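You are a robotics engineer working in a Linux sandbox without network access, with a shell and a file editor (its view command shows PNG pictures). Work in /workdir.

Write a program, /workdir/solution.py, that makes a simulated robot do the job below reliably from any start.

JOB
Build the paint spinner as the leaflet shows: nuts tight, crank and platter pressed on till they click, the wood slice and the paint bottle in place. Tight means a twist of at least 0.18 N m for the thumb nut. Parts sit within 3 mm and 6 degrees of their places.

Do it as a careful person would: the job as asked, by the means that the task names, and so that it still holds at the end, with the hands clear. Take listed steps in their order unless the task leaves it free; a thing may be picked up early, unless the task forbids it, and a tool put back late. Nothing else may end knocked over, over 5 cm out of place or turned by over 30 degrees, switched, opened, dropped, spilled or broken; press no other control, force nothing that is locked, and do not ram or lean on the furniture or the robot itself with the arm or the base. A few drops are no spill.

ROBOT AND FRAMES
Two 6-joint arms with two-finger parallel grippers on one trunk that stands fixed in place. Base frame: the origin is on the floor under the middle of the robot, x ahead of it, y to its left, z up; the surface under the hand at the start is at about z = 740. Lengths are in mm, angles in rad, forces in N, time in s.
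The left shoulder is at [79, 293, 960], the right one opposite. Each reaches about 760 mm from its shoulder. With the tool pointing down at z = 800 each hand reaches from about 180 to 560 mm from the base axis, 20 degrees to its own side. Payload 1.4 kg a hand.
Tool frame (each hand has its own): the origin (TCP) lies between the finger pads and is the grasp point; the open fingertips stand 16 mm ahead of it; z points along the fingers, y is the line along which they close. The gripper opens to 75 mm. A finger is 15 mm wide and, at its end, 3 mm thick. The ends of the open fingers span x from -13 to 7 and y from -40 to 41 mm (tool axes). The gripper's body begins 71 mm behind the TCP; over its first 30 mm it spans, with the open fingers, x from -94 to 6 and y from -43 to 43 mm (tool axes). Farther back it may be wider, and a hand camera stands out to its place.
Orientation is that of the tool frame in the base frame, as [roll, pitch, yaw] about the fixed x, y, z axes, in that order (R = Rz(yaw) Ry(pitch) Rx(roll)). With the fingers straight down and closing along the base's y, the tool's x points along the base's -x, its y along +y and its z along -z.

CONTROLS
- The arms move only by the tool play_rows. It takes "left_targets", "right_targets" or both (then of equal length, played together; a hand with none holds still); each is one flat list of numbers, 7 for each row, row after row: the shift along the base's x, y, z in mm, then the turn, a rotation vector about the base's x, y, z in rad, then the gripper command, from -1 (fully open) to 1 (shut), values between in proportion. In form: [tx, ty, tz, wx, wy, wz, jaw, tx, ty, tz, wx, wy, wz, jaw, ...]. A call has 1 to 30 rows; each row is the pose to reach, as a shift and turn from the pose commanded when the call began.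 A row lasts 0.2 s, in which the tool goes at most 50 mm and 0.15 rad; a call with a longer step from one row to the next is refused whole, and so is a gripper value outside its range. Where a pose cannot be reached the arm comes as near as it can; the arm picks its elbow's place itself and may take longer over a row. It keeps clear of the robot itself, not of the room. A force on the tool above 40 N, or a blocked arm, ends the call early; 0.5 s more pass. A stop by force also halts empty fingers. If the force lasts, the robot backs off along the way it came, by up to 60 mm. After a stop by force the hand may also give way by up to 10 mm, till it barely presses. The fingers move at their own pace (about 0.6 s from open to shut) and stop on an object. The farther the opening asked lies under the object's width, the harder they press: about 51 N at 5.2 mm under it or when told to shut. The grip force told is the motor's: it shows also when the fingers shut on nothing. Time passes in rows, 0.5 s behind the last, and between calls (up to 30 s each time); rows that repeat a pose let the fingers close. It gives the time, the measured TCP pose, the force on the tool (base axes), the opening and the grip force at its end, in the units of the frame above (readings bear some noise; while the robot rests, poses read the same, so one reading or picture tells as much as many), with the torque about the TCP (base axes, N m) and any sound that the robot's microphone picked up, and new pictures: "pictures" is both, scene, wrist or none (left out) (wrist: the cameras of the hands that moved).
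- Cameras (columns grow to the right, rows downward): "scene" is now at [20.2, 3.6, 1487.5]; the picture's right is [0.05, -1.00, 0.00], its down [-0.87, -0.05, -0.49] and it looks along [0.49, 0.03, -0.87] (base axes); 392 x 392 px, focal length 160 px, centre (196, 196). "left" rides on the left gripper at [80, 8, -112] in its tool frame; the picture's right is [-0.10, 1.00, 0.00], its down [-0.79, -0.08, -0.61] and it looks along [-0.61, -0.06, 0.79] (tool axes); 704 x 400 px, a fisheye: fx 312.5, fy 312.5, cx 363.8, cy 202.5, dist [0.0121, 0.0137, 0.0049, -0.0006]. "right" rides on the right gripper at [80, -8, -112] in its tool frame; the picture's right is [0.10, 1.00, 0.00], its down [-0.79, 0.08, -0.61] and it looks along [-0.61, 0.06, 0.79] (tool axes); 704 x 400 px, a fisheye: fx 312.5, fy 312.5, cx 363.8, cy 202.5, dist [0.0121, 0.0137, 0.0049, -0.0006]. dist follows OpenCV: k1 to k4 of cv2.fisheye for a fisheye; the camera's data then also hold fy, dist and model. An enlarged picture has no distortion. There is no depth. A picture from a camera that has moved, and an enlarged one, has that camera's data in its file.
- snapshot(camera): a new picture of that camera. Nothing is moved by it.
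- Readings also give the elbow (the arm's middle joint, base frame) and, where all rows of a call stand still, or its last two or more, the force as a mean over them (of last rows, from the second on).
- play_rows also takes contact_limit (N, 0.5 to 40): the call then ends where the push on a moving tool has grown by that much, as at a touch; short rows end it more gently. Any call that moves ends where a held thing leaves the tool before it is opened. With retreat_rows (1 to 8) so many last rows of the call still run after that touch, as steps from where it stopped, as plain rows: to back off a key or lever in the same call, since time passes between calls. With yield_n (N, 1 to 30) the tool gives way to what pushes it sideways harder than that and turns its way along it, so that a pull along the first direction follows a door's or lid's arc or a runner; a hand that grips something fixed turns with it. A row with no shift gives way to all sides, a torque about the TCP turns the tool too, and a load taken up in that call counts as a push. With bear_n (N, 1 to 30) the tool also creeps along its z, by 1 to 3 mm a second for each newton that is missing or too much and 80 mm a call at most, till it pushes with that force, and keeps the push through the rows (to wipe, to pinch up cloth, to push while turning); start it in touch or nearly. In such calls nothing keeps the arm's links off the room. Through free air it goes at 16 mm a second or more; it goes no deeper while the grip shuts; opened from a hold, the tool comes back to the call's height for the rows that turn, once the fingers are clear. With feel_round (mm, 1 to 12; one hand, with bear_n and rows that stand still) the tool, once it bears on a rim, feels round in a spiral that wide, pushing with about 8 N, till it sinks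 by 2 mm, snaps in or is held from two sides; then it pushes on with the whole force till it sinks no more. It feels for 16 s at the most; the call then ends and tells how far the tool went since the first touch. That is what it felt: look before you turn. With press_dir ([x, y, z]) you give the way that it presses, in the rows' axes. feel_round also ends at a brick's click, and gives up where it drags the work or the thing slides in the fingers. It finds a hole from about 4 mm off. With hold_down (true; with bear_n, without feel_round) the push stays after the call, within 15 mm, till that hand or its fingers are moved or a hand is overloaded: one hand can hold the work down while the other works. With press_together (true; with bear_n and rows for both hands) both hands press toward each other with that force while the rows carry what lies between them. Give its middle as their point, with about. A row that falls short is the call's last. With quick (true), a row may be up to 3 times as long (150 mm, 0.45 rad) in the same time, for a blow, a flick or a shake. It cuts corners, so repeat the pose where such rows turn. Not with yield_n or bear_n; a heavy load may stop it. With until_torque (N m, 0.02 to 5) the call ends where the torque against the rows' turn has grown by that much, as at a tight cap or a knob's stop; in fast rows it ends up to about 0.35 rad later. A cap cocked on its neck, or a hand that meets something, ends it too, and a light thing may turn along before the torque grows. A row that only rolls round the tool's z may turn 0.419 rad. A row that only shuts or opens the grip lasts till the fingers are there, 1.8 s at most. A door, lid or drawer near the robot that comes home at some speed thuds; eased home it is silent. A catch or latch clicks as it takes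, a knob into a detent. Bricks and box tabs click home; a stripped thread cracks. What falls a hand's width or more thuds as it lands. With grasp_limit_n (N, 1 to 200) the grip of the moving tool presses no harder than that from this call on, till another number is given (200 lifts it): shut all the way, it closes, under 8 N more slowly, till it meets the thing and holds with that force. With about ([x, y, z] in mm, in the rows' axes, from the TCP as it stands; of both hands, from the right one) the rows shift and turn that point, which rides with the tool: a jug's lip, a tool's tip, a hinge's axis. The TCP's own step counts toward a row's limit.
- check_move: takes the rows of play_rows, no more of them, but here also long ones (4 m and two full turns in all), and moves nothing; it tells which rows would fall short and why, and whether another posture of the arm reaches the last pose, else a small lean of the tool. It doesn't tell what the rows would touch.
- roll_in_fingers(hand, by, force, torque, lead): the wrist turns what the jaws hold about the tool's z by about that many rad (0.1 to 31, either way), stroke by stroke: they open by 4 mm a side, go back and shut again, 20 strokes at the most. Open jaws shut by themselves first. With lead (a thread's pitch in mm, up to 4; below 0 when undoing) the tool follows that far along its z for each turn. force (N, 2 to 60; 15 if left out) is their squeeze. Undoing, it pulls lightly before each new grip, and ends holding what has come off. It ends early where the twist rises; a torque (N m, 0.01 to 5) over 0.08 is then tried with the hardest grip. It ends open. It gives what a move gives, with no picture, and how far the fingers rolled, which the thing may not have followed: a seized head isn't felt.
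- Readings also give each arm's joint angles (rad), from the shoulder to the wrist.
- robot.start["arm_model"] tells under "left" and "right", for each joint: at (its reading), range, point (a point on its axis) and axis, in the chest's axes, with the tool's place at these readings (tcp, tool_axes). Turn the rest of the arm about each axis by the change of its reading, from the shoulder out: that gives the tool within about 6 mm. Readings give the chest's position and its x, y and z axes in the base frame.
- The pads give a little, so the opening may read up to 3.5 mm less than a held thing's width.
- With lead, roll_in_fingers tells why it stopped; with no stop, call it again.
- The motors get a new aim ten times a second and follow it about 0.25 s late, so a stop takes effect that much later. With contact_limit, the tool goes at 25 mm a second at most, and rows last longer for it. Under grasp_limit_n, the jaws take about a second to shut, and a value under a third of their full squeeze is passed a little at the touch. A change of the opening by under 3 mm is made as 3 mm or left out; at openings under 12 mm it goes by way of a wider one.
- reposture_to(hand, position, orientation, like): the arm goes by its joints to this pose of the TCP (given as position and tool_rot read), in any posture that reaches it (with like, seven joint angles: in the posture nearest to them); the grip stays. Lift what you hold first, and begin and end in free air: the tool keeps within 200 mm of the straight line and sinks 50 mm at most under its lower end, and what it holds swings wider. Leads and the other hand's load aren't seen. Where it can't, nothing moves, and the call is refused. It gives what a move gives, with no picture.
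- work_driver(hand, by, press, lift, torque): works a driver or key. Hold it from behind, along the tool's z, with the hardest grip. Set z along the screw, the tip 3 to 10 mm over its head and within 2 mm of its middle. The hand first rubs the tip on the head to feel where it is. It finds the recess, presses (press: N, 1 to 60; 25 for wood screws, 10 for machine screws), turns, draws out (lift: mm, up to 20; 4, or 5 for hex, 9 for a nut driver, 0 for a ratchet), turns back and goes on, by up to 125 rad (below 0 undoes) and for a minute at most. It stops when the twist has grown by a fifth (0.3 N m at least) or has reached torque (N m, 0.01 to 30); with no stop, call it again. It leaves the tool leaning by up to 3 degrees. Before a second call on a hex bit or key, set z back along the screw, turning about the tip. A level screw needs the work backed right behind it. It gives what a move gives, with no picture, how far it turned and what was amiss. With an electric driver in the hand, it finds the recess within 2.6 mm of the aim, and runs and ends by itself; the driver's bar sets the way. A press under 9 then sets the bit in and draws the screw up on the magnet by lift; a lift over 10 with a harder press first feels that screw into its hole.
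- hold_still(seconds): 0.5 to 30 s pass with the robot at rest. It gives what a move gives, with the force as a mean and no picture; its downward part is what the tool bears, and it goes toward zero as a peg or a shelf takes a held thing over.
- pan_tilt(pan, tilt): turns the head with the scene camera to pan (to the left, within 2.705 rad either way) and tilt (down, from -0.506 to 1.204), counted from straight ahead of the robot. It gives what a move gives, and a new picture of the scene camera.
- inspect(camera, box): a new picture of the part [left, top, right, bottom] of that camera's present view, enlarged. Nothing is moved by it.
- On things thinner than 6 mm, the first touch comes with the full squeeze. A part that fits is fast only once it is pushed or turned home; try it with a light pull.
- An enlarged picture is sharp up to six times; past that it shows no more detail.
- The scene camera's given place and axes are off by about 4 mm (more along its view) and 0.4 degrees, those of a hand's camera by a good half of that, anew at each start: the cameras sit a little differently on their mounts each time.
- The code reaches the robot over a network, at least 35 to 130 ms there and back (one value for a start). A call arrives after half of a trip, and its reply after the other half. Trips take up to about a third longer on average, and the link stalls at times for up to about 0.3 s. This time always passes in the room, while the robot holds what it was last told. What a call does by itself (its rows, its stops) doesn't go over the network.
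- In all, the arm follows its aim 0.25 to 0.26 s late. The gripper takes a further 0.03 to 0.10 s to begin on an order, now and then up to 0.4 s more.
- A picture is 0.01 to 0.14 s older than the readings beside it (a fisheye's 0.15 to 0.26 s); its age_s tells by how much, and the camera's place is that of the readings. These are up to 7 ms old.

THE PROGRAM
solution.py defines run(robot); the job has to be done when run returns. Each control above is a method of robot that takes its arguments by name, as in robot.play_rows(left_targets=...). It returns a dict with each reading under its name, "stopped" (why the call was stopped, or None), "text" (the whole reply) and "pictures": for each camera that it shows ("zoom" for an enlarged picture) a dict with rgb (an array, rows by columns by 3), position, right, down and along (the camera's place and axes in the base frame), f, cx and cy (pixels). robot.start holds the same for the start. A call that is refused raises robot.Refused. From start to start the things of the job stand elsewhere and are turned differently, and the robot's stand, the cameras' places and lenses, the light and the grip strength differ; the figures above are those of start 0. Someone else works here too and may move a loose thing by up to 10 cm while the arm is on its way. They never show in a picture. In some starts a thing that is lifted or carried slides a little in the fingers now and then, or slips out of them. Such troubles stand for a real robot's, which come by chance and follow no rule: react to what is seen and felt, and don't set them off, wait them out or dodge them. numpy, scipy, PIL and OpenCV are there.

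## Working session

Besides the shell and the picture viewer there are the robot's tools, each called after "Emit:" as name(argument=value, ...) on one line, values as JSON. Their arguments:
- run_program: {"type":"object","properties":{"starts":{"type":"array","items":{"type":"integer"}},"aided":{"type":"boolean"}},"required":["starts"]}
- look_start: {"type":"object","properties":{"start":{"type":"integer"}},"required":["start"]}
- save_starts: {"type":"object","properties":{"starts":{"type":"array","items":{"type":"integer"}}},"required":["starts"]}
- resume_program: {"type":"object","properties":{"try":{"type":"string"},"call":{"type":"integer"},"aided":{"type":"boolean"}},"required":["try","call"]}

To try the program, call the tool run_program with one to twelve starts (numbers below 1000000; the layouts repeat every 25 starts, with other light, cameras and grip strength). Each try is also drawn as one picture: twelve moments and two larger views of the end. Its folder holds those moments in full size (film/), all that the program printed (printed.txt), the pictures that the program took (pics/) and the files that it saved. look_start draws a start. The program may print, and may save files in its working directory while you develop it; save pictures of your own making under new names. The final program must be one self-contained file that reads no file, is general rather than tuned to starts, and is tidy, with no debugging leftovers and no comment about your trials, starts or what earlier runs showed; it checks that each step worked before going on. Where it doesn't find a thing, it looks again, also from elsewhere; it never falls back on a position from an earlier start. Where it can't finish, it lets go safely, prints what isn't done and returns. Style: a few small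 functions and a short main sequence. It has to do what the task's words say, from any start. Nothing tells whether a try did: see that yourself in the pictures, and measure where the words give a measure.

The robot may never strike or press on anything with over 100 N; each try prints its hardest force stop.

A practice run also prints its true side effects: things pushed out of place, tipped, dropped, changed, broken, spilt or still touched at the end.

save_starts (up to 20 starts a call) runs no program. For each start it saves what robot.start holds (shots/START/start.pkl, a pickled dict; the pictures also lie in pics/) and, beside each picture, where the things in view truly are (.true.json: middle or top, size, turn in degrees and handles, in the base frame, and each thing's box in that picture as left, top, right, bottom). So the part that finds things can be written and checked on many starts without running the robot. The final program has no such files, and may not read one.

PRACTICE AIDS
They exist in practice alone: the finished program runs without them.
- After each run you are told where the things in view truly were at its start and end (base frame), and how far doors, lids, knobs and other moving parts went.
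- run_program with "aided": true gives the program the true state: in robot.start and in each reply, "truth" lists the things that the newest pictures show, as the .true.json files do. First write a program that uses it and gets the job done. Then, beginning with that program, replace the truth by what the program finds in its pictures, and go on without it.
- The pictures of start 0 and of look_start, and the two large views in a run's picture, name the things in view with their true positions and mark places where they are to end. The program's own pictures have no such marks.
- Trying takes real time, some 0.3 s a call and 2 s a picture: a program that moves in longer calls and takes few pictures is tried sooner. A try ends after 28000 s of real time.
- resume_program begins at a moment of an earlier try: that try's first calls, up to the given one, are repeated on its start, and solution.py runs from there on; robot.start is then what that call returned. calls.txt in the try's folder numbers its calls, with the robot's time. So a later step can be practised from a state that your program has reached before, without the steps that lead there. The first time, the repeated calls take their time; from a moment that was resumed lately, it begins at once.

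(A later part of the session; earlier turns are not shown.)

```bash
cd /workdir/dev; cat src/i_hand.py
```

```text
# ---------------------------------------------------------------- handling

STROKE = 2.5      # turn of a nut between two grips
TIGHT = 0.3       # twist to be read on a nut, the wrist's friction included
SLANT = 12 * DEG  # of a socket as it is set on its hub
TRIES = 7


def outline(thing):
    return apply(thing.frame, thing.shape.hull)


def raised(frame, height):
    return shifted(frame, UP * height)


def pick(bench, arm, thing, carry):
    kind, thing.frame, arm.pinch, arm.opening = thing.kind, carry.start, carry.pinch, carry.pinch.opening
    clear = max(30, thing.shape.height - carry.pinch.height + 20)
    bench.travel(arm, raised(thing.frame @ carry.grip, clear))
    bench.find_again(arm, thing, bench.look(arm, outline(thing)), 14)
    arm.settle(raised(thing.frame @ carry.grip, clear - 8), 3, 6)
    arm.move(raised(thing.frame @ carry.grip, 10), step=8)
    bench.find_again(arm, thing, bench.look(arm, outline(thing)), 4)
    arm.settle(raised(thing.frame @ carry.grip, -1), 2.2, 2)
    arm.set_jaw(0, grasp_limit_n=20 if kind is BOTTLE else 200)
    note(" width", arm.told("width"), arm.told("gripper_force"), arm.told("contact_force"))  # dbg
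    if not arm.holds():
        raise Failure(f"the fingers missed the {kind.name}")
    bench.find_again(arm, thing, bench.look(arm, outline(thing)), 6)
    arm.held, arm.grasp, arm.source = thing, inv(arm.tool()) @ thing.frame, thing.frame
    note(" picked", (arm.grasp @ carry.grip)[:3, 3], rotvec((arm.grasp @ carry.grip)[:3, :3]) / DEG)  # dbg


def let_go(arm):
    """Open the fingers and draw them up, clear of the thing."""
    thing, arm.held = arm.held, None
    thing.frame = arm.tool() @ arm.grasp
    arm.start_from_here()
    arm.set_jaw(arm.pinch.opening)
    arm.move(raised(arm.tool(), max(26, thing.shape.height - arm.pinch.height + 12)), step=10)


def put_down(bench, arm, frame):
    thing, unloaded = arm.held, arm.sag
    if thing.kind is BASE:
        arm.settle(raised(arm.tool(), 16), 6, 4)
        arm.move(raised(frame, 16) @ inv(arm.grasp), step=15)
        bench.look(arm)
    else:
        bench.travel(arm, raised(frame, 25) @ inv(arm.grasp))
        with suppress(Failure):
            bench.check_grasp(arm, bench.look(arm))
    arm.settle(raised(frame, 14) @ inv(arm.grasp), 3, 5)
    arm.sag = unloaded
    arm.move(raised(frame, -6) @ inv(arm.grasp), step=3)
    let_go(arm)
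    thing.frame = upright(*thing.frame[:2, 3], TABLE_Z, yaw_of(thing.frame))
    bench.find_again(arm, thing, bench.look(arm, outline(thing)), 10)


def meshing_yaw(bench, arm, seat, views):
    """The nearest turn of the held gear at which its teeth fall between those of the gear before it."""
    before = bench.mounted[-1]
    frame, _ = locate_on_seat(bench, before, views, [arm.held])
    before.yaw = yaw_of(frame)
    teeth = seat.kind.symmetry
    return seat.yaw + wrap((np.pi - before.kind.symmetry * before.yaw) / teeth - seat.yaw, 2 * np.pi / teeth)


def locate_on_seat(bench, seat, views, others=(), heights=(0,)):
    """The pose, on the base, of a part that should be on its seat, and the evidence for it."""
    shape, others, found = seat.kind.shape, [Thing(BASE, bench.base.frame, BASE.shape), *others], []
    for height in heights:
        _, frame = search(views[1], shape, raised(bench.base.frame @ seat.frame(), height), 0, turns_of(seat.kind), others)
        found.append(refine(views[1:], shape, frame, (0.2, 0.2, 3, 0.02, 0.02, 0.05), others))
    frame, share = max(found, key=lambda entry: entry[1])
    shot(views, shape, frame, others, share)  # dbg
    return inv(bench.base.frame) @ frame, evidence(views, shape, frame, others)


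def look_at_seat(bench, arm, seat, heights):
    """The pose, on the base, of the part on a seat, at one of about these heights; None if it is not there."""
    views = bench.look(arm, apply(bench.base.frame @ seat.frame(), seat.kind.shape.hull))
    bench.find_again(arm, bench.base, views, 10, [Thing(None, bench.base.frame @ seat.frame(), seat.kind.shape)])
    frame, seen = locate_on_seat(bench, seat, views, heights=heights)
    note(" SEATED", seat.kind.name, frame[:3, 3] - (seat.x, seat.y, seat.z), lean_of(frame) / DEG, wrap(yaw_of(frame) - seat.yaw) / DEG, seen)  # dbg
    return frame if seen > seat.kind.least else None


def sits_well(seat, frame):
    return frame is not None and abs(frame[2, 3] - seat.z - seat.rise) < 2.5 and lean_of(frame) < 4 * DEG


def update_rise(bench, arm, seat):
    """Measure how far a part that is being screwed or pressed on still stands over its place."""
    frame = look_at_seat(bench, arm, seat, (0, -2))
    if frame is None:
        raise Failure(f"the {seat.kind.name} is not to be seen on its seat")
    seat.rise, seat.yaw = frame[2, 3] - seat.z, yaw_of(frame)
    bench.base.shape = assembly(bench.mounted)


def hover(bench, arm, seat):
    """Bring the held part right over its seat, just clear of the pin. Returns the seat's pose."""
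    height = seat.entry + 22
    bench.travel(arm, raised(bench.base.frame @ seat.frame(), height) @ inv(arm.grasp))
    for reach in (14, 3, 3, 3):
        views = bench.look(arm, apply(bench.base.frame @ seat.frame(), [[0, 0, 0]]))
        bench.check_grasp(arm, views)
        bench.find_again(arm, bench.base, views, reach)
        if seat.kind in GEARS[1:]:
            seat.yaw = meshing_yaw(bench, arm, seat, views)
        target = bench.base.frame @ seat.frame()
        miss = inv(target) @ arm.held.frame
        note(" hover", miss[:3, 3] - UP * seat.entry, rotvec(miss[:3, :3]) / DEG)  # dbg
        if reach == 3 and np.linalg.norm(miss[:2, 3]) < 1.5 and lean_of(miss) < 1.2 * DEG:
            break
        arm.settle(raised(target, seat.entry + 7) @ inv(arm.grasp), 1.2, 4)
    return target


def offset_from(arm, target):
    return (arm.tool() @ arm.grasp - target)[:3, 3]


def slant_on(bench, arm, target, entry):
    """Tip a held socket so that its low side takes the hub's edge, draw it up against that and stand it upright."""
    def at(slant, forward, height, side=0.0):
        place = target[:3, 3] + forward * ahead + side * across + height * UP
        return pose(place, rot(np.cross(ahead, UP) * slant) @ target[:3, :3]) @ inv(arm.grasp)

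    across = unit(arm.tool()[:3, 1] * [1, 1, 0])
    choices = []
    for ahead in np.cross(across, UP) * [[1], [-1]]:
        tools = np.array([at(SLANT, 0, entry), at(SLANT, 12, entry)])
        gap = clearances(tools, arm.pinch.width, bench.others(arm.held)).min()
        choices.append((min(gap, 6) - 20 * (~arm.reaches(tools, 0.5)).any() - 3 * (~arm.clears_trunk(tools)).any(), ahead))
    ahead = max(choices, key=lambda choice: choice[0])[1]
    arm.settle(at(SLANT, -2.5, entry + 7), 1.2, 3)
    arm.move(at(SLANT, -2.5, entry - 12), step=3)
    note("  slant", ahead, offset_from(arm, target), arm.told("contact_force"))  # dbg
    arm.move(*(at(SLANT, forward, entry - 12, 1.5 * (-1) ** forward) for forward in range(-2, 13)), step=4, pause=False)
    note("  drawn", offset_from(arm, target), arm.told("contact_force"))  # dbg
    arm.move(at(-SLANT / 5, 6, -9), at(0, 0, -8), step=2)
    note("  stood", offset_from(arm, target), arm.told("contact_force"))  # dbg


def sink(arm, target, entry, slack=1.5):
    """Lower the held part onto a pose under light pressure. Where it lands on the rim, lift it and aim off;
    where it catches, circle."""
    def at(height, shift):
        return shifted(target, (*shift, height)) @ inv(arm.grasp)

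    aim, pecks = np.zeros(2), 0
    while (before := offset_from(arm, target)[2]) > slack:
        arm.move(at(max(min(before - 13, entry - 9), -8), aim), step=3)
        *miss, height = offset_from(arm, target)
        note("  sink", offset_from(arm, target), arm.told("contact_force"))  # dbg
        if height > max(slack, entry - 3) and pecks < 2:
            aim, pecks = aim - 0.8 * np.array(miss), pecks + 1
            arm.move(at(entry + 6, aim), step=4)
            note("  peck", offset_from(arm, target), arm.told("contact_force"))  # dbg
        elif height > max(slack, before - 2):
            turns = np.arange(1, 25) * np.pi / 4
            spiral = (1.5 + 0.2 * turns)[:, None] * np.c_[np.cos(turns), np.sin(turns)] + aim - miss
            arm.move(*(at(height - 10, point) for point in spiral), at(height - 10, aim), pause=False)
            note("  circled", offset_from(arm, target), arm.told("contact_force"))  # dbg
            if offset_from(arm, target)[2] > height - 2:
                break


def mount(bench, arm, seat):
    thing, seat.tried = arm.held, True
    for number in range(6):
        target = hover(bench, arm, seat)
        if seat.kind in (CRANK, PLATTER) and number % 3 < 2:
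            slant_on(bench, arm, target, seat.entry)
        else:
            sink(arm, target, seat.entry)
        if offset_from(arm, target)[2] < min(2.5, seat.entry / 2):
            break
        arm.start_from_here()
        arm.move(raised(arm.tool(), 15), step=5)
    else:
        raise Failure(f"the {seat.kind.name} does not go onto its seat")
    let_go(arm)
    frame = look_at_seat(bench, arm, seat, (0, 3))
    if not sits_well(seat, frame):
        raise Failure(f"the {seat.kind.name} does not sit well")
    seat.yaw = yaw_of(frame)
    bench.count_in(thing, seat)


def work_place(bench, kind, frame, lean):
    """The arm that works best at a pose on the base, and its tool's pose from there."""
    holds = Holds(bench.arms, kind, bench.base.frame @ frame, bench.others(bench.base) + [Thing(
        None, bench.base.frame, assembly([seat for seat in bench.mounted if seat.kind is not kind]))], 25, lean)
    carry = holds.carry_to(holds)
    if not np.isfinite(carry.cost):
        raise Failure(f"no arm reaches the {kind.name}")
    bench.make_way_for(carry.arm)
    note("WORK", kind.name, carry.arm.side, np.arccos(-carry.grip[2, 2]) / DEG, carry.cost)  # dbg
    return carry.arm, inv(bench.base.frame @ frame) @ carry.start @ carry.grip


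def twist_home(arm):
    """Turn the gripped nut on by small steps; True once it has held against the full twist twice running."""
    start, firm = arm.tool(), 0
    for turn in np.arange(1, 13) * 0.03:
        arm.move(start @ upright(0, 0, 0, turn))
        note("  turn", turn / DEG, rotvec((inv(start) @ arm.tool())[:3, :3]) / DEG, np.array(arm.told("moment")) * 10, arm.told("contact_force"))  # dbg
        firm = firm + 1 if arm.told("moment")[2] > TIGHT else 0
        if firm >= 2 and turn > 0.13:
            return True
    return False


def tighten(bench, seat):
    """Screw a nut down, stroke by stroke, till it is tight."""
    def at(turn, height=0.0):
        return bench.base.frame @ upright(seat.x, seat.y, seat.z + seat.rise + height, turn) @ grip

    arm, grip = work_place(bench, NUT, upright(seat.x, seat.y, seat.z + seat.rise), 0.01)
    arm.pinch, tight = NUT.pinches[0], False
    arm.opening = arm.pinch.opening
    bench.travel(arm, at(STROKE / 2, 20))
    for stroke in range(26):
        if tight or stroke % 3 == 0:
            update_rise(bench, arm, seat)
        if tight and seat.rise < 1.5:
            arm.move(at(STROKE / 2, 25), step=10)
            return
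        arm.settle(at(STROKE / 2), 1.8, 2.5)
        arm.set_jaw(0, grasp_limit_n=200)
        note("  stroke", arm.told("width"), (inv(at(STROKE / 2)) @ arm.tool())[:3, 3], arm.told("contact_force"), np.array(arm.told("moment")) * 10)  # dbg
        if not arm.holds():
            raise Failure("the fingers missed the thumb nut")
        try:
            arm.move(at(-STROKE / 2, -3), step=5 if seat.rise < 2 else 10, pause=False, until_torque=TIGHT)
            tight = False
        except Stopped:
            tight = twist_home(arm)
        note("  stroked", tight, arm.told("width"), rotvec((inv(at(0)) @ arm.tool())[:3, :3]) / DEG, (inv(at(0)) @ arm.tool())[:3, 3], arm.told("contact_force"), np.array(arm.told("moment")) * 10)  # dbg
        arm.start_from_here()
        arm.set_jaw(arm.pinch.opening)
        arm.move(at(STROKE / 2, 3), step=10)
    raise Failure("the thumb nut does not come tight")


def press_home(bench, seat):
    """Push on the middle of a part with the shut fingers, harder and harder, till it clicks."""
    def at(shift):
        return shifted(bench.base.frame @ top @ tip, shift)

    top = upright(seat.x, seat.y, seat.z + seat.rise + (19 if seat.kind is CRANK else 16.5))
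    arm, tip = work_place(bench, PUSH_POINT, top, 0.25)
    arm.opening = 0
    bench.travel(arm, at(28 * UP))
    update_rise(bench, arm, seat)
    arm.settle(at(6 * UP), 1.5, 3)
    push = -10 * UP
    while push[2] > -110 and not bench.clicked:
        arm.move(at(push), step=3)
        force = np.array(arm.told("contact_force"))
        note("  press", push, (arm.tool() - at(0))[:3, 3], rotvec((inv(at(0)) @ arm.tool())[:3, :3]) / DEG, force, arm.told("moment"))  # dbg
        push += [*(0.9 * force[:2]), -np.clip(34 - force[2], 2, 9)]
    arm.move(at(0), at(28 * UP), step=10)
    update_rise(bench, arm, seat)
    if not bench.clicked:
        raise Failure(f"the {seat.kind.name} has not clicked")


def carry_out(bench, thing, carry, seat=None):
    if not np.isfinite(carry.cost):
        raise Failure(f"no arm can take the {thing.kind.name} there")
    note("CARRY", thing.kind.name, carry.arm.side, np.arccos(-carry.grip[2, 2]) / DEG, carry.to_seat, carry.start[:2, 3], carry.end[:2, 3], carry.cost)  # dbg
    arm = carry.arm
    bench.make_way_for(arm)
    arm.misses[thing.kind, carry.number] += 1
    pick(bench, arm, thing, carry)
    if carry.to_seat:
        seat.yaw = yaw_of(inv(bench.base.frame) @ carry.end)
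        mount(bench, arm, seat)
    else:
        put_down(bench, arm, carry.end)
    arm.misses[thing.kind, carry.number] -= 1


def place_base(bench):
    site = plan_site(bench)
    if site is bench.base.frame:
        return
    keep_out = [Thing(None, frame, BASE.shape) for frame in sweep(bench.base.frame, site)]
    for thing in in_the_way(bench, site):
        carry_out(bench, thing, plan_aside(bench, thing, site, keep_out))
    here = Holds(bench.arms, BASE, bench.base.frame, bench.things)
    carry_out(bench, bench.base, here.carry_to(Holds(bench.arms, BASE, site, bench.others(bench.base))))
    bench.survey()


def fetch_early(bench):
    """Bring in the parts that would be shut off later."""
    for thing in bench.loose():
        if walled_in(bench, thing):
            built = Thing(None, bench.base.frame, assembly(bench.steps))
            carry_out(bench, thing, plan_aside(bench, thing, built.frame, [built]))


def left_on_seat(bench, seat):
    """The part that an earlier try may have left on or over its seat."""
    top = upright(seat.x, seat.y, max(seat.z + seat.entry + seat.kind.shape.height, bench.base.shape.height))
    arm, tip = work_place(bench, PUSH_POINT, top, 0.25)
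    arm.opening = 75
    bench.travel(arm, raised(bench.base.frame @ top @ tip, 15))
    frame = look_at_seat(bench, arm, seat, np.arange(0, seat.entry + 2, 2.5))
    return None if frame is None else Thing(seat.kind, bench.base.frame @ frame, seat.kind.shape)


def fit_part(bench, seat):
    """Bring a part to its seat, by way of the table where one grip does not do."""
    things = [thing for thing in bench.things if thing.kind is seat.kind]
    if seat.tried and len(things) < seat.kind.count and (thing := left_on_seat(bench, seat)):
        if sits_well(seat, inv(bench.base.frame) @ thing.frame):
            seat.yaw = yaw_of(inv(bench.base.frame) @ thing.frame)
            return bench.count_in(thing, seat)
        things = [thing]
        bench.things.append(thing)
    if not things:
        raise Failure(f"no {seat.kind.name} is to be seen")
    for _ in range(4):
        carry, thing = min(((plan_carry(bench, thing, seat), thing) for thing in things), key=lambda plan: plan[0].cost)
        if blocker := blocker_of(bench, thing):
            carry = plan_aside(bench, blocker, bench.base.frame, [Thing(None, thing.frame, Shape(ring(0, 1, 120)))])
        carry_out(bench, blocker or thing, carry, seat)
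        if carry.to_seat:
            return None
    raise Failure(f"the {seat.kind.name} does not come within reach of its seat")


def back_off(bench):
    """Put back or let go of what a hand holds, and lift it clear."""
    for arm in set(bench.arms) - bench.parked:
        arm.start_from_here()
        if arm.held and arm.holds():
            arm.move(raised(arm.tool(), 10 if arm.held.kind is BASE else 30), step=5)
            put_down(bench, arm, arm.source)
        else:
            arm.held = None
            arm.set_jaw(max(arm.opening, min(75, arm.told("width") + 14)))
            arm.move(raised(arm.tool(), 40), step=8)


def attempt(bench, step, *arguments):
    """Carry out a step; after a setback, free the hands, look round and begin it anew."""
    for number in range(1, TRIES + 1):
        try:
            if number > 1:
                note("RETRY", number)  # dbg
                back_off(bench)
                bench.survey()
            return step(bench, *arguments)
        except Failure as failure:
            print(f"Setback: {failure}")
            note("SETBACK", failure)  # dbg
            if number == TRIES:
                raise


def build(bench):
    if not RESUME:  # dbg
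        attempt(bench, Bench.calibrate)
        attempt(bench, place_base)
        attempt(bench, fetch_early)
    if RESUME and bench.mounted and bench.mounted[-1].rise > 1.5: attempt(bench, tighten if bench.mounted[-1].kind is NUT else press_home, bench.mounted[-1])  # dbg
    for seat in bench.steps[len(bench.mounted):]:
        checkpoint(bench, bench.steps)  # dbg
        bench.clicked = False
        attempt(bench, fit_part, seat)
        if seat.rise:
            checkpoint(bench, bench.steps)  # dbg
            attempt(bench, tighten if seat.kind is NUT else press_home, seat)


def run(robot):
    if RESUME: bench = resumed(robot)  # dbg
    else:  # dbg
        bench = Bench(robot)
    try:
        build(bench)
        print("The paint spinner is built.")
    except Failure as failure:
        missing = ", ".join(seat.kind.name for seat in bench.steps if seat not in bench.mounted)
        print(f"Not finished: {failure}. Not fitted: {missing}.")
        with suppress(Failure):
            back_off(bench)
    for arm in bench.arms:
        with suppress(Failure):
            bench.park(arm)
    final_pictures(bench)  # dbg
```

```bash
cd /workdir/dev; cat src/c_shape.py src/f_survey.py; cat devlog.py ed.py
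```

```text
# ---------------------------------------------------------------- shapes, and fitting them to pictures

def circle(radius, x=0.0, y=0.0, corners=48, first=0.0):
    turns = first + np.arange(corners) * 2 * np.pi / corners
    return np.c_[x + radius * np.cos(turns), y + radius * np.sin(turns)]


def rectangle(length, width):
    corners = np.array([[1, -1], [1, 1], [-1, 1], [-1, -1]]) * [length / 2, width / 2]
    return np.linspace(corners, np.roll(corners, -1, axis=0), 6, endpoint=False, axis=1).reshape(-1, 2)


def box_points(*spans, step=np.inf):
    return np.array(list(itertools.product(*(np.linspace(a, b, 2 + int(abs(b - a) // step)) for a, b in spans))))


def cog(teeth, *flank):
    """A gear's outline from one tooth flank, given as (radius, half thickness) from root to tip."""
    tooth = [(r, -w) for r, w in flank] + list(flank[::-1])
    return np.vstack([tooth @ rot(-UP * 2 * np.pi * k / teeth)[:2, :2] for k in range(teeth)])


class Layer:
    """An anticlockwise outline, less its holes, that stands between two heights. A thin one shows its top rim only."""

    CELL, BORDER = 0.25, 20

    def __init__(self, low, high, outline, *holes):
        self.low, self.high, self.loops = low, high, [outline] + [hole[::-1] for hole in holes]
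        self.hull = np.vstack([np.c_[outline, 0 * outline[:, 0] + z] for z in (low, high)])
        self.corner = outline.min(axis=0) - self.BORDER
        inside = np.zeros(np.int32((outline.max(axis=0) + self.BORDER - self.corner) / self.CELL) + 1, np.uint8)
        cv2.fillPoly(inside, [np.int32((loop - self.corner)[:, ::-1] / self.CELL * 8) for loop in self.loops], 1, shift=3)
        self.flat = self.CELL * (cv2.distanceTransform(1 - inside, cv2.DIST_L2, 5) - cv2.distanceTransform(inside, cv2.DIST_L2, 5))

    def moved(self, frame):
        loops = [loop @ frame[:2, :2].T + frame[:2, 3] for loop in self.loops]
        return Layer(self.low + frame[2, 3], self.high + frame[2, 3], loops[0], *(hole[::-1] for hole in loops[1:]))

    def level_gap(self, points):
        cell = np.clip(np.int32((points[..., :2] - self.corner) / self.CELL + 0.5), 0, np.array(self.flat.shape) - 1)
        return self.flat[cell[..., 0], cell[..., 1]]

    def gap(self, points):
        """Distance from the layer or what lies under it."""
        return np.maximum(self.level_gap(points), points[..., 2] - self.high)

    def hides(self, points, eye, margin):
        heights = np.linspace(self.low, self.high, int((self.high - self.low) / 1.2) + 2)
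        part = (heights - points[:, 2:]) / (eye[2] - points[:, 2:])
        crossings = points[:, None, :2] + part[..., None] * (eye - points)[:, None, :2]
        return ((self.level_gap(crossings) < margin) & (part > 0) & (part < 1)).any(axis=1)

    def edges(self, eye, spacing):
        """Rows of point, tangent and outward direction along the rims and down the outline as seen from eye."""
        rows = []
        for loop in self.loops:
            sides = np.roll(loop, -1, axis=0) - loop
            ends = np.r_[0, np.cumsum(np.linalg.norm(sides, axis=1))]
            along = np.arange(spacing / 2, ends[-1], spacing)
            k = np.searchsorted(ends, along) - 1
            out = np.c_[unit(sides)[:, ::-1] * [1, -1], 0 * ends[1:]]
            points = loop[k] + unit(sides[k]) * (along - ends[k])[:, None]
            for z in (self.high, self.low)[:1 + (self.high - self.low > 1.1)]:
                rows.append(np.c_[points, 0 * k + z, unit(sides[k]), 0 * k, out[k] + UP])
            facing = ((eye[:2] - loop) * out[:, :2]).sum(axis=1) > 0
            if loop is self.loops[0] and self.high - self.low > 1.1:
                for k in np.flatnonzero(facing != np.roll(facing, 1)):
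                    rows += [[[*loop[k], z, *UP, *unit(out[k] + out[k - 1])]]
                             for z in np.arange(self.low + spacing / 2, self.high, spacing)]
        return np.vstack(rows)


class Shape:
    def __init__(self, *layers):
        self.layers = layers
        self.height = max(layer.high for layer in layers)
        self.hull = np.vstack([layer.hull for layer in layers])
        self.radius = np.linalg.norm(self.hull[:, :2], axis=1).max()

    def hides(self, frame, points, eye, margin):
        """Which of these points the shape, at this pose, hides from the eye."""
        points, eye = apply(inv(frame), points), apply(inv(frame), eye)
        return np.any([layer.hides(points, eye, margin) for layer in self.layers], axis=0)

    def footprint(self):
        """Level points that fill the shape's outline."""
        points = box_points(*zip(self.hull.min(axis=0)[:2], self.hull.max(axis=0)[:2]), (0, 0), step=12)[::2]
        inside = np.min([layer.gap(points) for layer in self.layers], axis=0) < 0.5
        return np.vstack([points[inside], max(self.layers, key=lambda layer: layer.flat.size).hull[::6] * [1, 1, 0]])

    def edges(self, frame, view, others=(), spacing=1.5):
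        """Points and tangents, in the shape's frame, of the edges that the view shows."""
        eye = view.frame[:3, 3]
        rows = np.vstack([layer.edges(apply(inv(frame), eye), spacing) for layer in self.layers])
        rows = rows[view.sees(view.project(apply(frame, rows[:, :3])))]
        rows = rows[~self.hides(frame, apply(frame, rows[:, :3] + 0.4 * rows[:, 6:]), eye, 0)]
        for other in others:
            rows = rows[~other.shape.hides(other.frame, apply(frame, rows[:, :3] + 1.2 * rows[:, 6:]), eye, 0.8)]
        return rows[:, :3], rows[:, 3:6]


def edge_normals(view, points, tangents):
    pixels = view.project(points)
    return pixels, unit(view.project(points + 0.1 * tangents) - pixels)[:, ::-1] * [1, -1]


def scale_at(view, frame):
    return view.focal / np.linalg.norm(frame[:3, 3] - view.frame[:3, 3])


def doubled(normals):
    x, y = normals.T
    return np.c_[x * x - y * y, 2 * x * y]


def edge_directions(view, scale):
    """For each pixel the doubled angle of the edge there, as a vector as long as the edge is clear (0 to 1)."""
    gx, gy = (cv2.Scharr(view.tones(scale), cv2.CV_32F, *axis) / 32 * max(1, 0.3 * scale) for axis in ((1, 0), (0, 1)))
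    xx, yy, xy = (gx * gx).sum(axis=2), (gy * gy).sum(axis=2), (gx * gy).sum(axis=2)
    return blur(np.dstack([xx - yy, 2 * xy]) / (xx + yy + 0.05 ** 2)[..., None], max(0.5, 0.3 * scale))


def search(view, shape, frame, reach, turns=(0.0,), others=(), directions=None):
    """The best of the shape's level shifts and turns, and how well its edges match there."""
    if directions is None:
        directions = edge_directions(view, scale_at(view, frame))
    steps = np.arange(-reach, reach + 0.1, 1.0)
    shifts = np.array([(x, y, 0) for x in steps for y in steps])
    best = (-1.0, frame)
    for turn in turns:
        turned = frame @ upright(0, 0, 0, turn)
        points, tangents = shape.edges(turned, view, others, max(1.5, shape.radius / 25))
        if len(points) < 10:
            continue
        points = apply(turned, points)
        _, normals = edge_normals(view, points, tangents @ turned[:3, :3].T)
        scores = (view.sample(directions, view.project(points + shifts[:, None])) * doubled(normals)).sum(axis=2).mean(axis=1)
        if scores.max() > best[0]:
            best = scores.max(), shifted(turned, shifts[scores.argmax()])
    return best


def evidence(views, shape, frame, others=()):
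    """How well a picture's edges run like the shape's (up to 1), taken over those of the direction that fits worst."""
    best = 0.0
    for view in views:
        points, tangents = shape.edges(frame, view, others)
        if len(points) >= 12:
            pixels, normals = edge_normals(view, apply(frame, points), tangents @ frame[:3, :3].T)
            scores = (view.sample(edge_directions(view, scale_at(view, frame)), pixels[None])[0] * doubled(normals)).sum(axis=1)
            by_direction = np.linalg.solve(normals.T @ normals + np.eye(2), normals.T * scores @ normals)
            best = max(best, np.linalg.eigvals(by_direction).real.min())
    return best


def edge_misses(view, image, points, tangents, window):
    """How far, in mm across each edge, the picture shows it from where it is expected; how the miss changes as
    the point moves; and how clear the edge is."""
    pixels, normals = edge_normals(view, points, tangents)
    change = np.stack([((view.project(points + 0.1 * axis) - pixels) * normals).sum(axis=1) * 10 for axis in np.eye(3)], 1)
    scale = np.linalg.norm(change, axis=1) + 1e-6
    across = np.arange(-16, 17) / 12 * window
    lines = pixels[:, None] + normals[:, None] * (scale[:, None] * across)[..., None]
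    beside = (normals[:, ::-1] * [1, -1] * scale[:, None] * 0.4)[:, None]
    profile = sum(view.sample(image, lines + k * beside) for k in (-1, 0, 1)) / 3
    slope = np.linalg.norm(profile[:, 2:] - profile[:, :-2], axis=2) / (window / 6 * np.minimum(scale, 3.3))[:, None]
    peaks = (slope[:, 1:-1] >= slope[:, 2:]) & (slope[:, 1:-1] > slope[:, :-2])
    k = (peaks * np.sqrt(slope[:, 1:-1]) * np.exp(-(across[2:-2] / window) ** 2)).argmax(axis=1)
    left, middle, right = (slope[np.arange(len(k)), k + n] for n in range(3))
    miss = across[k + 2] + window / 24 * np.clip((right - left) / (2 * middle - left - right + 1e-9), -1, 1)
    clear = middle ** 2 / (middle ** 2 + 0.03 ** 2) * peaks.any(axis=1) * view.sees(lines[np.arange(len(k)), k + 2])
    return miss, change / scale[:, None], clear


def refine(views, shape, frame, prior, others=(), windows=(2.0, 1.2, 0.8)):
    """Fit the shape's edges; prior gives the freedom of shift and turn. Returns the pose and the share matched."""
    pivot, offset, share = frame[:3, 3], np.zeros(6), 0.0
    images = [view.tones(scale_at(view, frame)) for view in views]
    for window in windows:
        rows, misses, clears = [], [], []
        for view, image in zip(views, images):
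            points, tangents = shape.edges(frame, view, others, 1.0)
            if len(points):
                points = apply(frame, points)
                miss, change, clear = edge_misses(view, image, points, tangents @ frame[:3, :3].T, window)
                rows.append((change[:, None] @ motion_jacobian(points, pivot))[:, 0] * np.sqrt(clear)[:, None])
                misses.append(miss * np.sqrt(clear))
                clears.append(clear)
        if not rows:
            return frame, 0.0
        step, weight, _ = robust_step(np.vstack(rows), np.concatenate(misses), 0.1 + 0.15 * window, np.array(prior), offset)
        frame, offset, share = nudged(frame, step, pivot), offset + step, np.mean(weight * np.concatenate(clears))
    return frame, share


ON_TABLE = (1.0, 1.0, 1e-4, 1e-6, 1e-6, 0.05)


# ---------------------------------------------------------------- finding the parts on the table

def colour_gap(logs):
    """Brightness and two colour differences, weighted by how steady each is."""
    return np.stack([logs[..., 1] / 1.5, logs[..., 0] - logs[..., 1], logs[..., 1] - logs[..., 2]], axis=-1)


def disc(radius):
    return cv2.getStructuringElement(cv2.MORPH_ELLIPSE, (2 * radius + 1,) * 2)


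class Survey:
    """What one map of the table shows."""

    COARSE = 3

    def __init__(self, table):
        self.table, self.directions = table, edge_directions(table.view, 1.0)
        self.logs = np.log(blur(table.rgb, 0.8) + 10)
        self.wood = np.median(self.logs[300:600, 400:1100], axis=(0, 1)) + 0 * self.logs
        for _ in range(2):
            small = blur(self.logs[::8, ::8].copy(), 10, self.wooden()[::8, ::8])
            self.wood = cv2.resize(small, self.logs.shape[1::-1])
        self.top = self.table_top()
        self.unclaimed = self.top.copy()

    def wooden(self):
        light, red, yellow = np.moveaxis(colour_gap(self.logs - self.wood), -1, 0)
        return (light > -0.27) & (light < 0.2) & (np.abs(red) < 0.15) & (yellow > -0.1) & (yellow < 0.6) & self.table.seen

    def table_top(self):
        wood = cv2.morphologyEx(self.wooden().astype(np.uint8), cv2.MORPH_CLOSE, disc(4))
        _, labels, stats, _ = cv2.connectedComponentsWithStats(cv2.morphologyEx(wood, cv2.MORPH_OPEN, disc(12)))
        wood = labels == 1 + stats[1:, cv2.CC_STAT_AREA].argmax()
        rows, columns = (np.flatnonzero(count > 0.4 * count.max()) for count in (wood.sum(axis=1), wood.sum(axis=0)))
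        top = np.zeros_like(wood)
        top[rows[0]:, columns[0]:columns[-1]] = True
        return top & self.table.seen

    def likeness(self, tint):
        expected = np.minimum(self.wood + tint, np.log(255))
        gap = (colour_gap(self.logs - expected) ** 2).sum(axis=2)
        return np.exp(-gap / (0.05 ** 2 + 0.2 * (colour_gap(np.array(tint)) ** 2).sum())).astype(np.float32)

    def candidates(self, kind, count, carried):
        """Poses at which the map has a patch of the kind's size, in its colour or those of the kinds that it carries."""
        layer, step = kind.shape.layers[0], self.COARSE
        like = np.max([self.likeness(shown.tint) for shown in {kind, *carried}], axis=0)
        like = cv2.blur(like * self.unclaimed, (step, step))[::step, ::step]
        half = int(kind.shape.radius / step) + 4
        turns = np.arange(0, 2 * np.pi, 5 * DEG) if kind.symmetry == 1 else [0.0]
        scores = []
        for turn in turns:
            inside = np.zeros((2 * half + 1,) * 2, np.float32)
            outline = (layer.loops[0] @ rot(-UP * turn)[:2, :2])[:, ::-1] / step + half
            cv2.fillPoly(inside, [np.int32(outline * 8)], 1, shift=3)
            around = cv2.dilate(inside, disc(3)) - inside
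            scores.append(cv2.filter2D(like, -1, inside / inside.sum() - 0.7 * around / around.sum()))
        best, which = np.max(scores, axis=0), np.argmax(scores, axis=0)
        for _ in range(count):
            row, column = np.unravel_index(best.argmax(), best.shape)
            if best[row, column] > 0.08:
                ray = self.table.grid[row * step, column * step] - self.table.eye
                x, y, _ = self.table.eye + ray * (1 + 0.7 * layer.high / ray[2])
                yield upright(x, y, TABLE_Z, turns[which[row, column]]), best[row, column]
            cv2.circle(best, (int(column), int(row)), half - 2, 0, -1)

    def find(self, kind, count, shape, carried=()):
        """Up to count things of a kind, the clearest first."""
        step, turns = 2.5 / shape.radius, turns_of(kind)
        if kind.symmetry == 1:
            turns = [flip + turn * step for flip in (0, np.pi) for turn in range(-13, 14) if kind is CRANK or abs(turn) < 7]
        found = []
        for frame, colour in self.candidates(kind, count and count + (3 if 20 < shape.radius < 150 else 12), carried):
            score, frame = search(self.table.view, shape, frame, 20 if carried else 9, turns, directions=self.directions)
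            frame, share = refine([self.table.view], shape, frame, ON_TABLE)
            if min(score, share) > 0.35:
                found.append((score + share + 0.5 * colour, frame))
            if kind is BASE and score > 0.55:
                break
        things = []
        for _, frame in sorted(found, key=lambda entry: -entry[0]):
            if len(things) < count and all(apart(frame, thing.frame) > shape.radius for thing in things):
                things.append(Thing(kind, frame, shape))
                self.unclaimed &= self.table.view.without(things, 2).free > 0
        return things

    def leaflet(self):
        """The leaflet at the back of the table as a wall, unless it stands beyond the map."""
        light, _, yellow = np.moveaxis(colour_gap(self.logs - self.wood), -1, 0)
        paper = (light > 0.05) & (yellow < -0.17) & self.unclaimed & (cv2.erode(np.uint8(self.top), disc(15)) > 0)
        paper = cv2.morphologyEx(np.uint8(paper), cv2.MORPH_CLOSE, disc(5))
        count, labels, stats, _ = cv2.connectedComponentsWithStats(cv2.morphologyEx(paper, cv2.MORPH_OPEN, disc(2)))
        wide = [k for k in range(1, count) if stats[k, cv2.CC_STAT_WIDTH] > 140]
        if not wide:
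            return []
        points = np.argwhere(np.isin(labels, wide)) + self.table.ORIGIN
        outline = cv2.convexHull(np.int32(np.vstack([points, points + (60, 0)])))[:, 0].astype(float)
        middle = outline.mean(axis=0)
        return [Thing(None, upright(*middle, TABLE_Z), Shape(Layer(0, 300, outline - middle)))]


def turns_of(kind):
    """Turns to try for a thing whose yaw matters only through its teeth."""
    return np.arange(-3, 3) / 6 * 2 * np.pi / kind.symmetry if kind.symmetry > 1 else [0.0]


# ==== development only
import pickle as _pickle, time as _time, traceback as _tb, os as _os
np.set_printoptions(precision=1, suppress=True, linewidth=170)
NOTES, SHOTS = [], []


def note(*a):
    line = " ".join("%.2f" % x if isinstance(x, float) else str(x) for x in a).replace("np.int64", "")
    open("notes.txt", "a").write("%4d %s\n" % (len(LOGGED.log) - 1, line))


def shot(views, shape, frame, others, share):
    out = []
    for v in views:
        p, _ = shape.edges(frame, v, others, 1.0)
        out.append((v.call, v.frame, np.float32(v.project(apply(frame, p)))))
    SHOTS.append((out, frame, share))


def checkpoint(bench, steps):
    bench.call("hold_still", seconds=0.5)
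    arms = [{k: v for k, v in vars(a).items() if k not in ("bench", "first_view", "misses", "pinch", "held")} for a in bench.arms]
    import copy as _c
    NOTES.append(_c.deepcopy(dict(arms=arms, parked=[a in bench.parked for a in bench.arms], scene_error=bench.scene_error, yaws=[s.yaw for s in steps], rises=[s.rise for s in steps],
                                  done=len(bench.mounted), key=_key(bench.state), call=len(LOGGED.log) - 1 + OFFSET[0])))
    note("CHECKPOINT", len(bench.mounted), "resume call", len(LOGGED.log) - 1 + OFFSET[0])


def final_pictures(bench):
    try: bench.survey()
    except Failure as e: note("FINAL SURVEY", e)


def _key(state):
    return np.r_[state["left_position"], state["right_position"], state["left_tool_rot"], state["right_tool_rot"], state["time_s"] / 20]


RESUME, OFFSET = False, [0]


def resumed(robot):
    import glob
    found = [c for f in glob.glob("/workdir/runs/*/ckpt.pkl") for c in _pickle.load(open(f, "rb"))]
    c = min(found, key=lambda c: np.abs(c["key"] - _key(robot.start)).sum())
    OFFSET[0] = c["call"]
    note("RESUMED", c["done"], np.abs(c["key"] - _key(robot.start)).sum())
    bench, steps = Bench.__new__(Bench), leaflet_steps()
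    bench.robot, bench.state, bench.arms = robot, robot.start, []
    for d in c["arms"]:
        a = Arm.__new__(Arm); vars(a).update(d); a.bench = bench; a.misses = Counter(); a.pinch = a.held = None; bench.arms.append(a)
    bench.base, bench.things, bench.mounted, bench.scene_error = Thing(BASE, np.eye(4), BASE.shape), [], [], c["scene_error"]
    bench.parked = {a for a, p in zip(bench.arms, c["parked"]) if p}
    bench.clicked, bench.steps = False, steps
    for s, y in zip(steps, c["yaws"]): s.yaw = y
    for s, y in zip(steps[:c["done"]], c.get("rises", [0] * 20)): s.rise = y
    for a in bench.arms: a.sag = np.r_[a.sag, 0, 0, 0][:6]
    for s in steps[:c["done"]]: bench.count_in(None, s); s.tried = True
    bench.things = [Thing(BASE, upright(450, 0, TABLE_Z), Shape(Layer(0, 100, circle(400))))]
    bench.survey()
    return bench


class _Logged:
    def __init__(self, robot):
        self._robot, self.start, self.Refused = robot, robot.start, robot.Refused
        self.log = [("start", {}, self._strip(robot.start), 0)]

    def _strip(self, r):
        r = dict(r)
        r["pictures"] = {k: {a: b for a, b in p.items() if a != "rgb"} for k, p in r.get("pictures", {}).items()}
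        return r

    def __getattr__(self, name):
        def call(**k):
            try:
                r = getattr(self._robot, name)(**k)
            except self.Refused as e:
                self.log.append((name, k, {"refused": str(e)}, _time.time()))
                raise
            self.log.append((name, k, self._strip(r), _time.time()))
            odd = [l for l in r["text"].split("\n") if not l.startswith(("time_s", "left", "right", "chest", "head", "taken", "truth")) and name not in ("inspect", "snapshot", "pan_tilt")]
            if odd: note("  TEXT", " | ".join(odd)[:400])
            return r
        return call


_run = run


def run(robot):
    global LOGGED, RESUME
    RESUME = robot.start["time_s"] > 5
    LOGGED = _Logged(robot)
    t = _time.time()
    try:
        _run(LOGGED)
    except Exception:
        print(_tb.format_exc()[-700:]); note(_tb.format_exc())
    finally:
        _pickle.dump((LOGGED.log, NOTES), open("log.pkl", "wb"))
        _pickle.dump(NOTES, open("ckpt.pkl", "wb"))
        _pickle.dump(SHOTS, open("shots.pkl", "wb"))
        import resource; print("real time %.0f, cpu %.0f, rss %d" % (_time.time() - t, _time.process_time(), resource.getrusage(0).ru_maxrss >> 10))
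import glob
def rep(old,new,count=1):
    hits=[f for f in sorted(glob.glob('/workdir/dev/src/*.py')) if old in open(f).read()]
    assert len(hits)==1,(old[:60],hits)
    s=open(hits[0]).read(); assert count==0 or s.count(old)==count,(old[:60],s.count(old))
    open(hits[0],'w').write(s.replace(old,new))
def redef(start,end,new):
    hits=[f for f in sorted(glob.glob('/workdir/dev/src/*.py')) if start in open(f).read()]
    assert len(hits)==1,(start,hits)
    s=open(hits[0]).read(); a=s.index(start); b=s.index(end,a+1) if end else len(s)
    open(hits[0],'w').write(s[:a]+new+s[b:])
```

```bash
cd /workdir; ls runs | tail -30; for d in runs/020*; do echo $d; grep -E "SETBACK" $d/notes.txt | cut -c1-130 | head -14; tail -1 $d/notes.txt | cut -c1-60; done
```

```text
013_start5
014_start5
015_start1
015_start13
015_start20
015_start5
016_start20
017_start20
018_start100
018_start103
018_start106
018_start107
018_start109
018_start110
018_start112
018_start115
019_start14
019_start17
019_start2
019_start8
020_start126
020_start127
020_start129
020_start130
020_start133
020_start136
020_start139
020_start142
020_start147
020_start149
runs/020_start126
 848 SETBACK the splash guard does not sit well
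 862 SETBACK the base is not to be seen
 873 SETBACK the base is not to be seen
 884 SETBACK the base is not to be seen
 895 SETBACK the base is not to be seen
 906 SETBACK the base is not to be seen
 917 SETBACK the base is not to be seen
 928 FINAL SURVEY the base is not to be seen
runs/020_start127
1121 survey 2 [407.5 124.7] -96.55
runs/020_start129
  18 SETBACK the cover is not where it was
1060 survey 2 [436.9   0.9] -97.04
runs/020_start130
 374 SETBACK the small gear does not go onto its seat
 554 SETBACK the thumb nut is not where it was
 914 SETBACK the crank is not where it was
 939 SETBACK the crank is not where it was
 964 SETBACK the crank is not where it was
 990 SETBACK the crank is not where it was
1029 SETBACK the fingers missed the crank
1068 SETBACK the fingers missed the crank
1107 SETBACK the fingers missed the crank
1121 survey 7 [421.1  62.8] -93.49
runs/020_start133
 161 SETBACK the fingers missed the washer
 175 SETBACK no arm can take the washer there
 186 SETBACK no arm can take the washer there
 197 SETBACK no arm can take the washer there
 208 SETBACK no arm can take the washer there
 219 SETBACK no arm can take the washer there
 230 SETBACK no arm can take the washer there
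 241 survey 16 [450.1  92.2] -105.01
runs/020_start136
 967 survey 2 [428.3  16.9] -85.08
runs/020_start139
  60 SETBACK stopped in row 5 (left hand): the held thing left the tool; the commanded pose is now the measured one
 793 SETBACK stopped in row 15 (left hand): the held thing left the tool; the commanded pose is now the measured one
1150 SETBACK the paint bottle is not in the hand as it was
1197 SETBACK stopped in row 6 (left hand): the held thing left the tool; the commanded pose is now the measured one
1215 SETBACK no paint bottle is to be seen
1233 SETBACK no paint bottle is to be seen
1251 SETBACK no paint bottle is to be seen
1269 SETBACK no paint bottle is to be seen
1287 SETBACK no paint bottle is to be seen
1301 survey 2 [437.1  80.5] 85.80
runs/020_start142
 351 SETBACK stopped in row 10 (left hand): the force on the tool passed its limit at 40 N (the readings are from after the stop);
 413 SETBACK the fingers missed the sleeve
 428 SETBACK no arm can take the sleeve there
 439 SETBACK no arm can take the sleeve there
 450 SETBACK no arm can take the sleeve there
 461 SETBACK no arm can take the sleeve there
 472 SETBACK no arm can take the sleeve there
 483 SETBACK no arm can take the sleeve there
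 494 survey 11 [458.9 -45. ] -92.08
runs/020_start147
 212 SETBACK the washer is not where it was
1101 survey 2 [ 443.8 -210.7] -51.56
runs/020_start149
 642 SETBACK the thumb nut is not where it was
 661 SETBACK the thumb nut is not where it was
 680 SETBACK the thumb nut is not where it was
 911 SETBACK the thumb nut is not where it was
 982 SETBACK the thumb nut does not sit well
1001 SETBACK no thumb nut is to be seen
1021 SETBACK no thumb nut is to be seen
1041 SETBACK no thumb nut is to be seen
1061 SETBACK no thumb nut is to be seen
1080 SETBACK no thumb nut is to be seen
1094 survey 7 [461.7  30.8] -97.93
```

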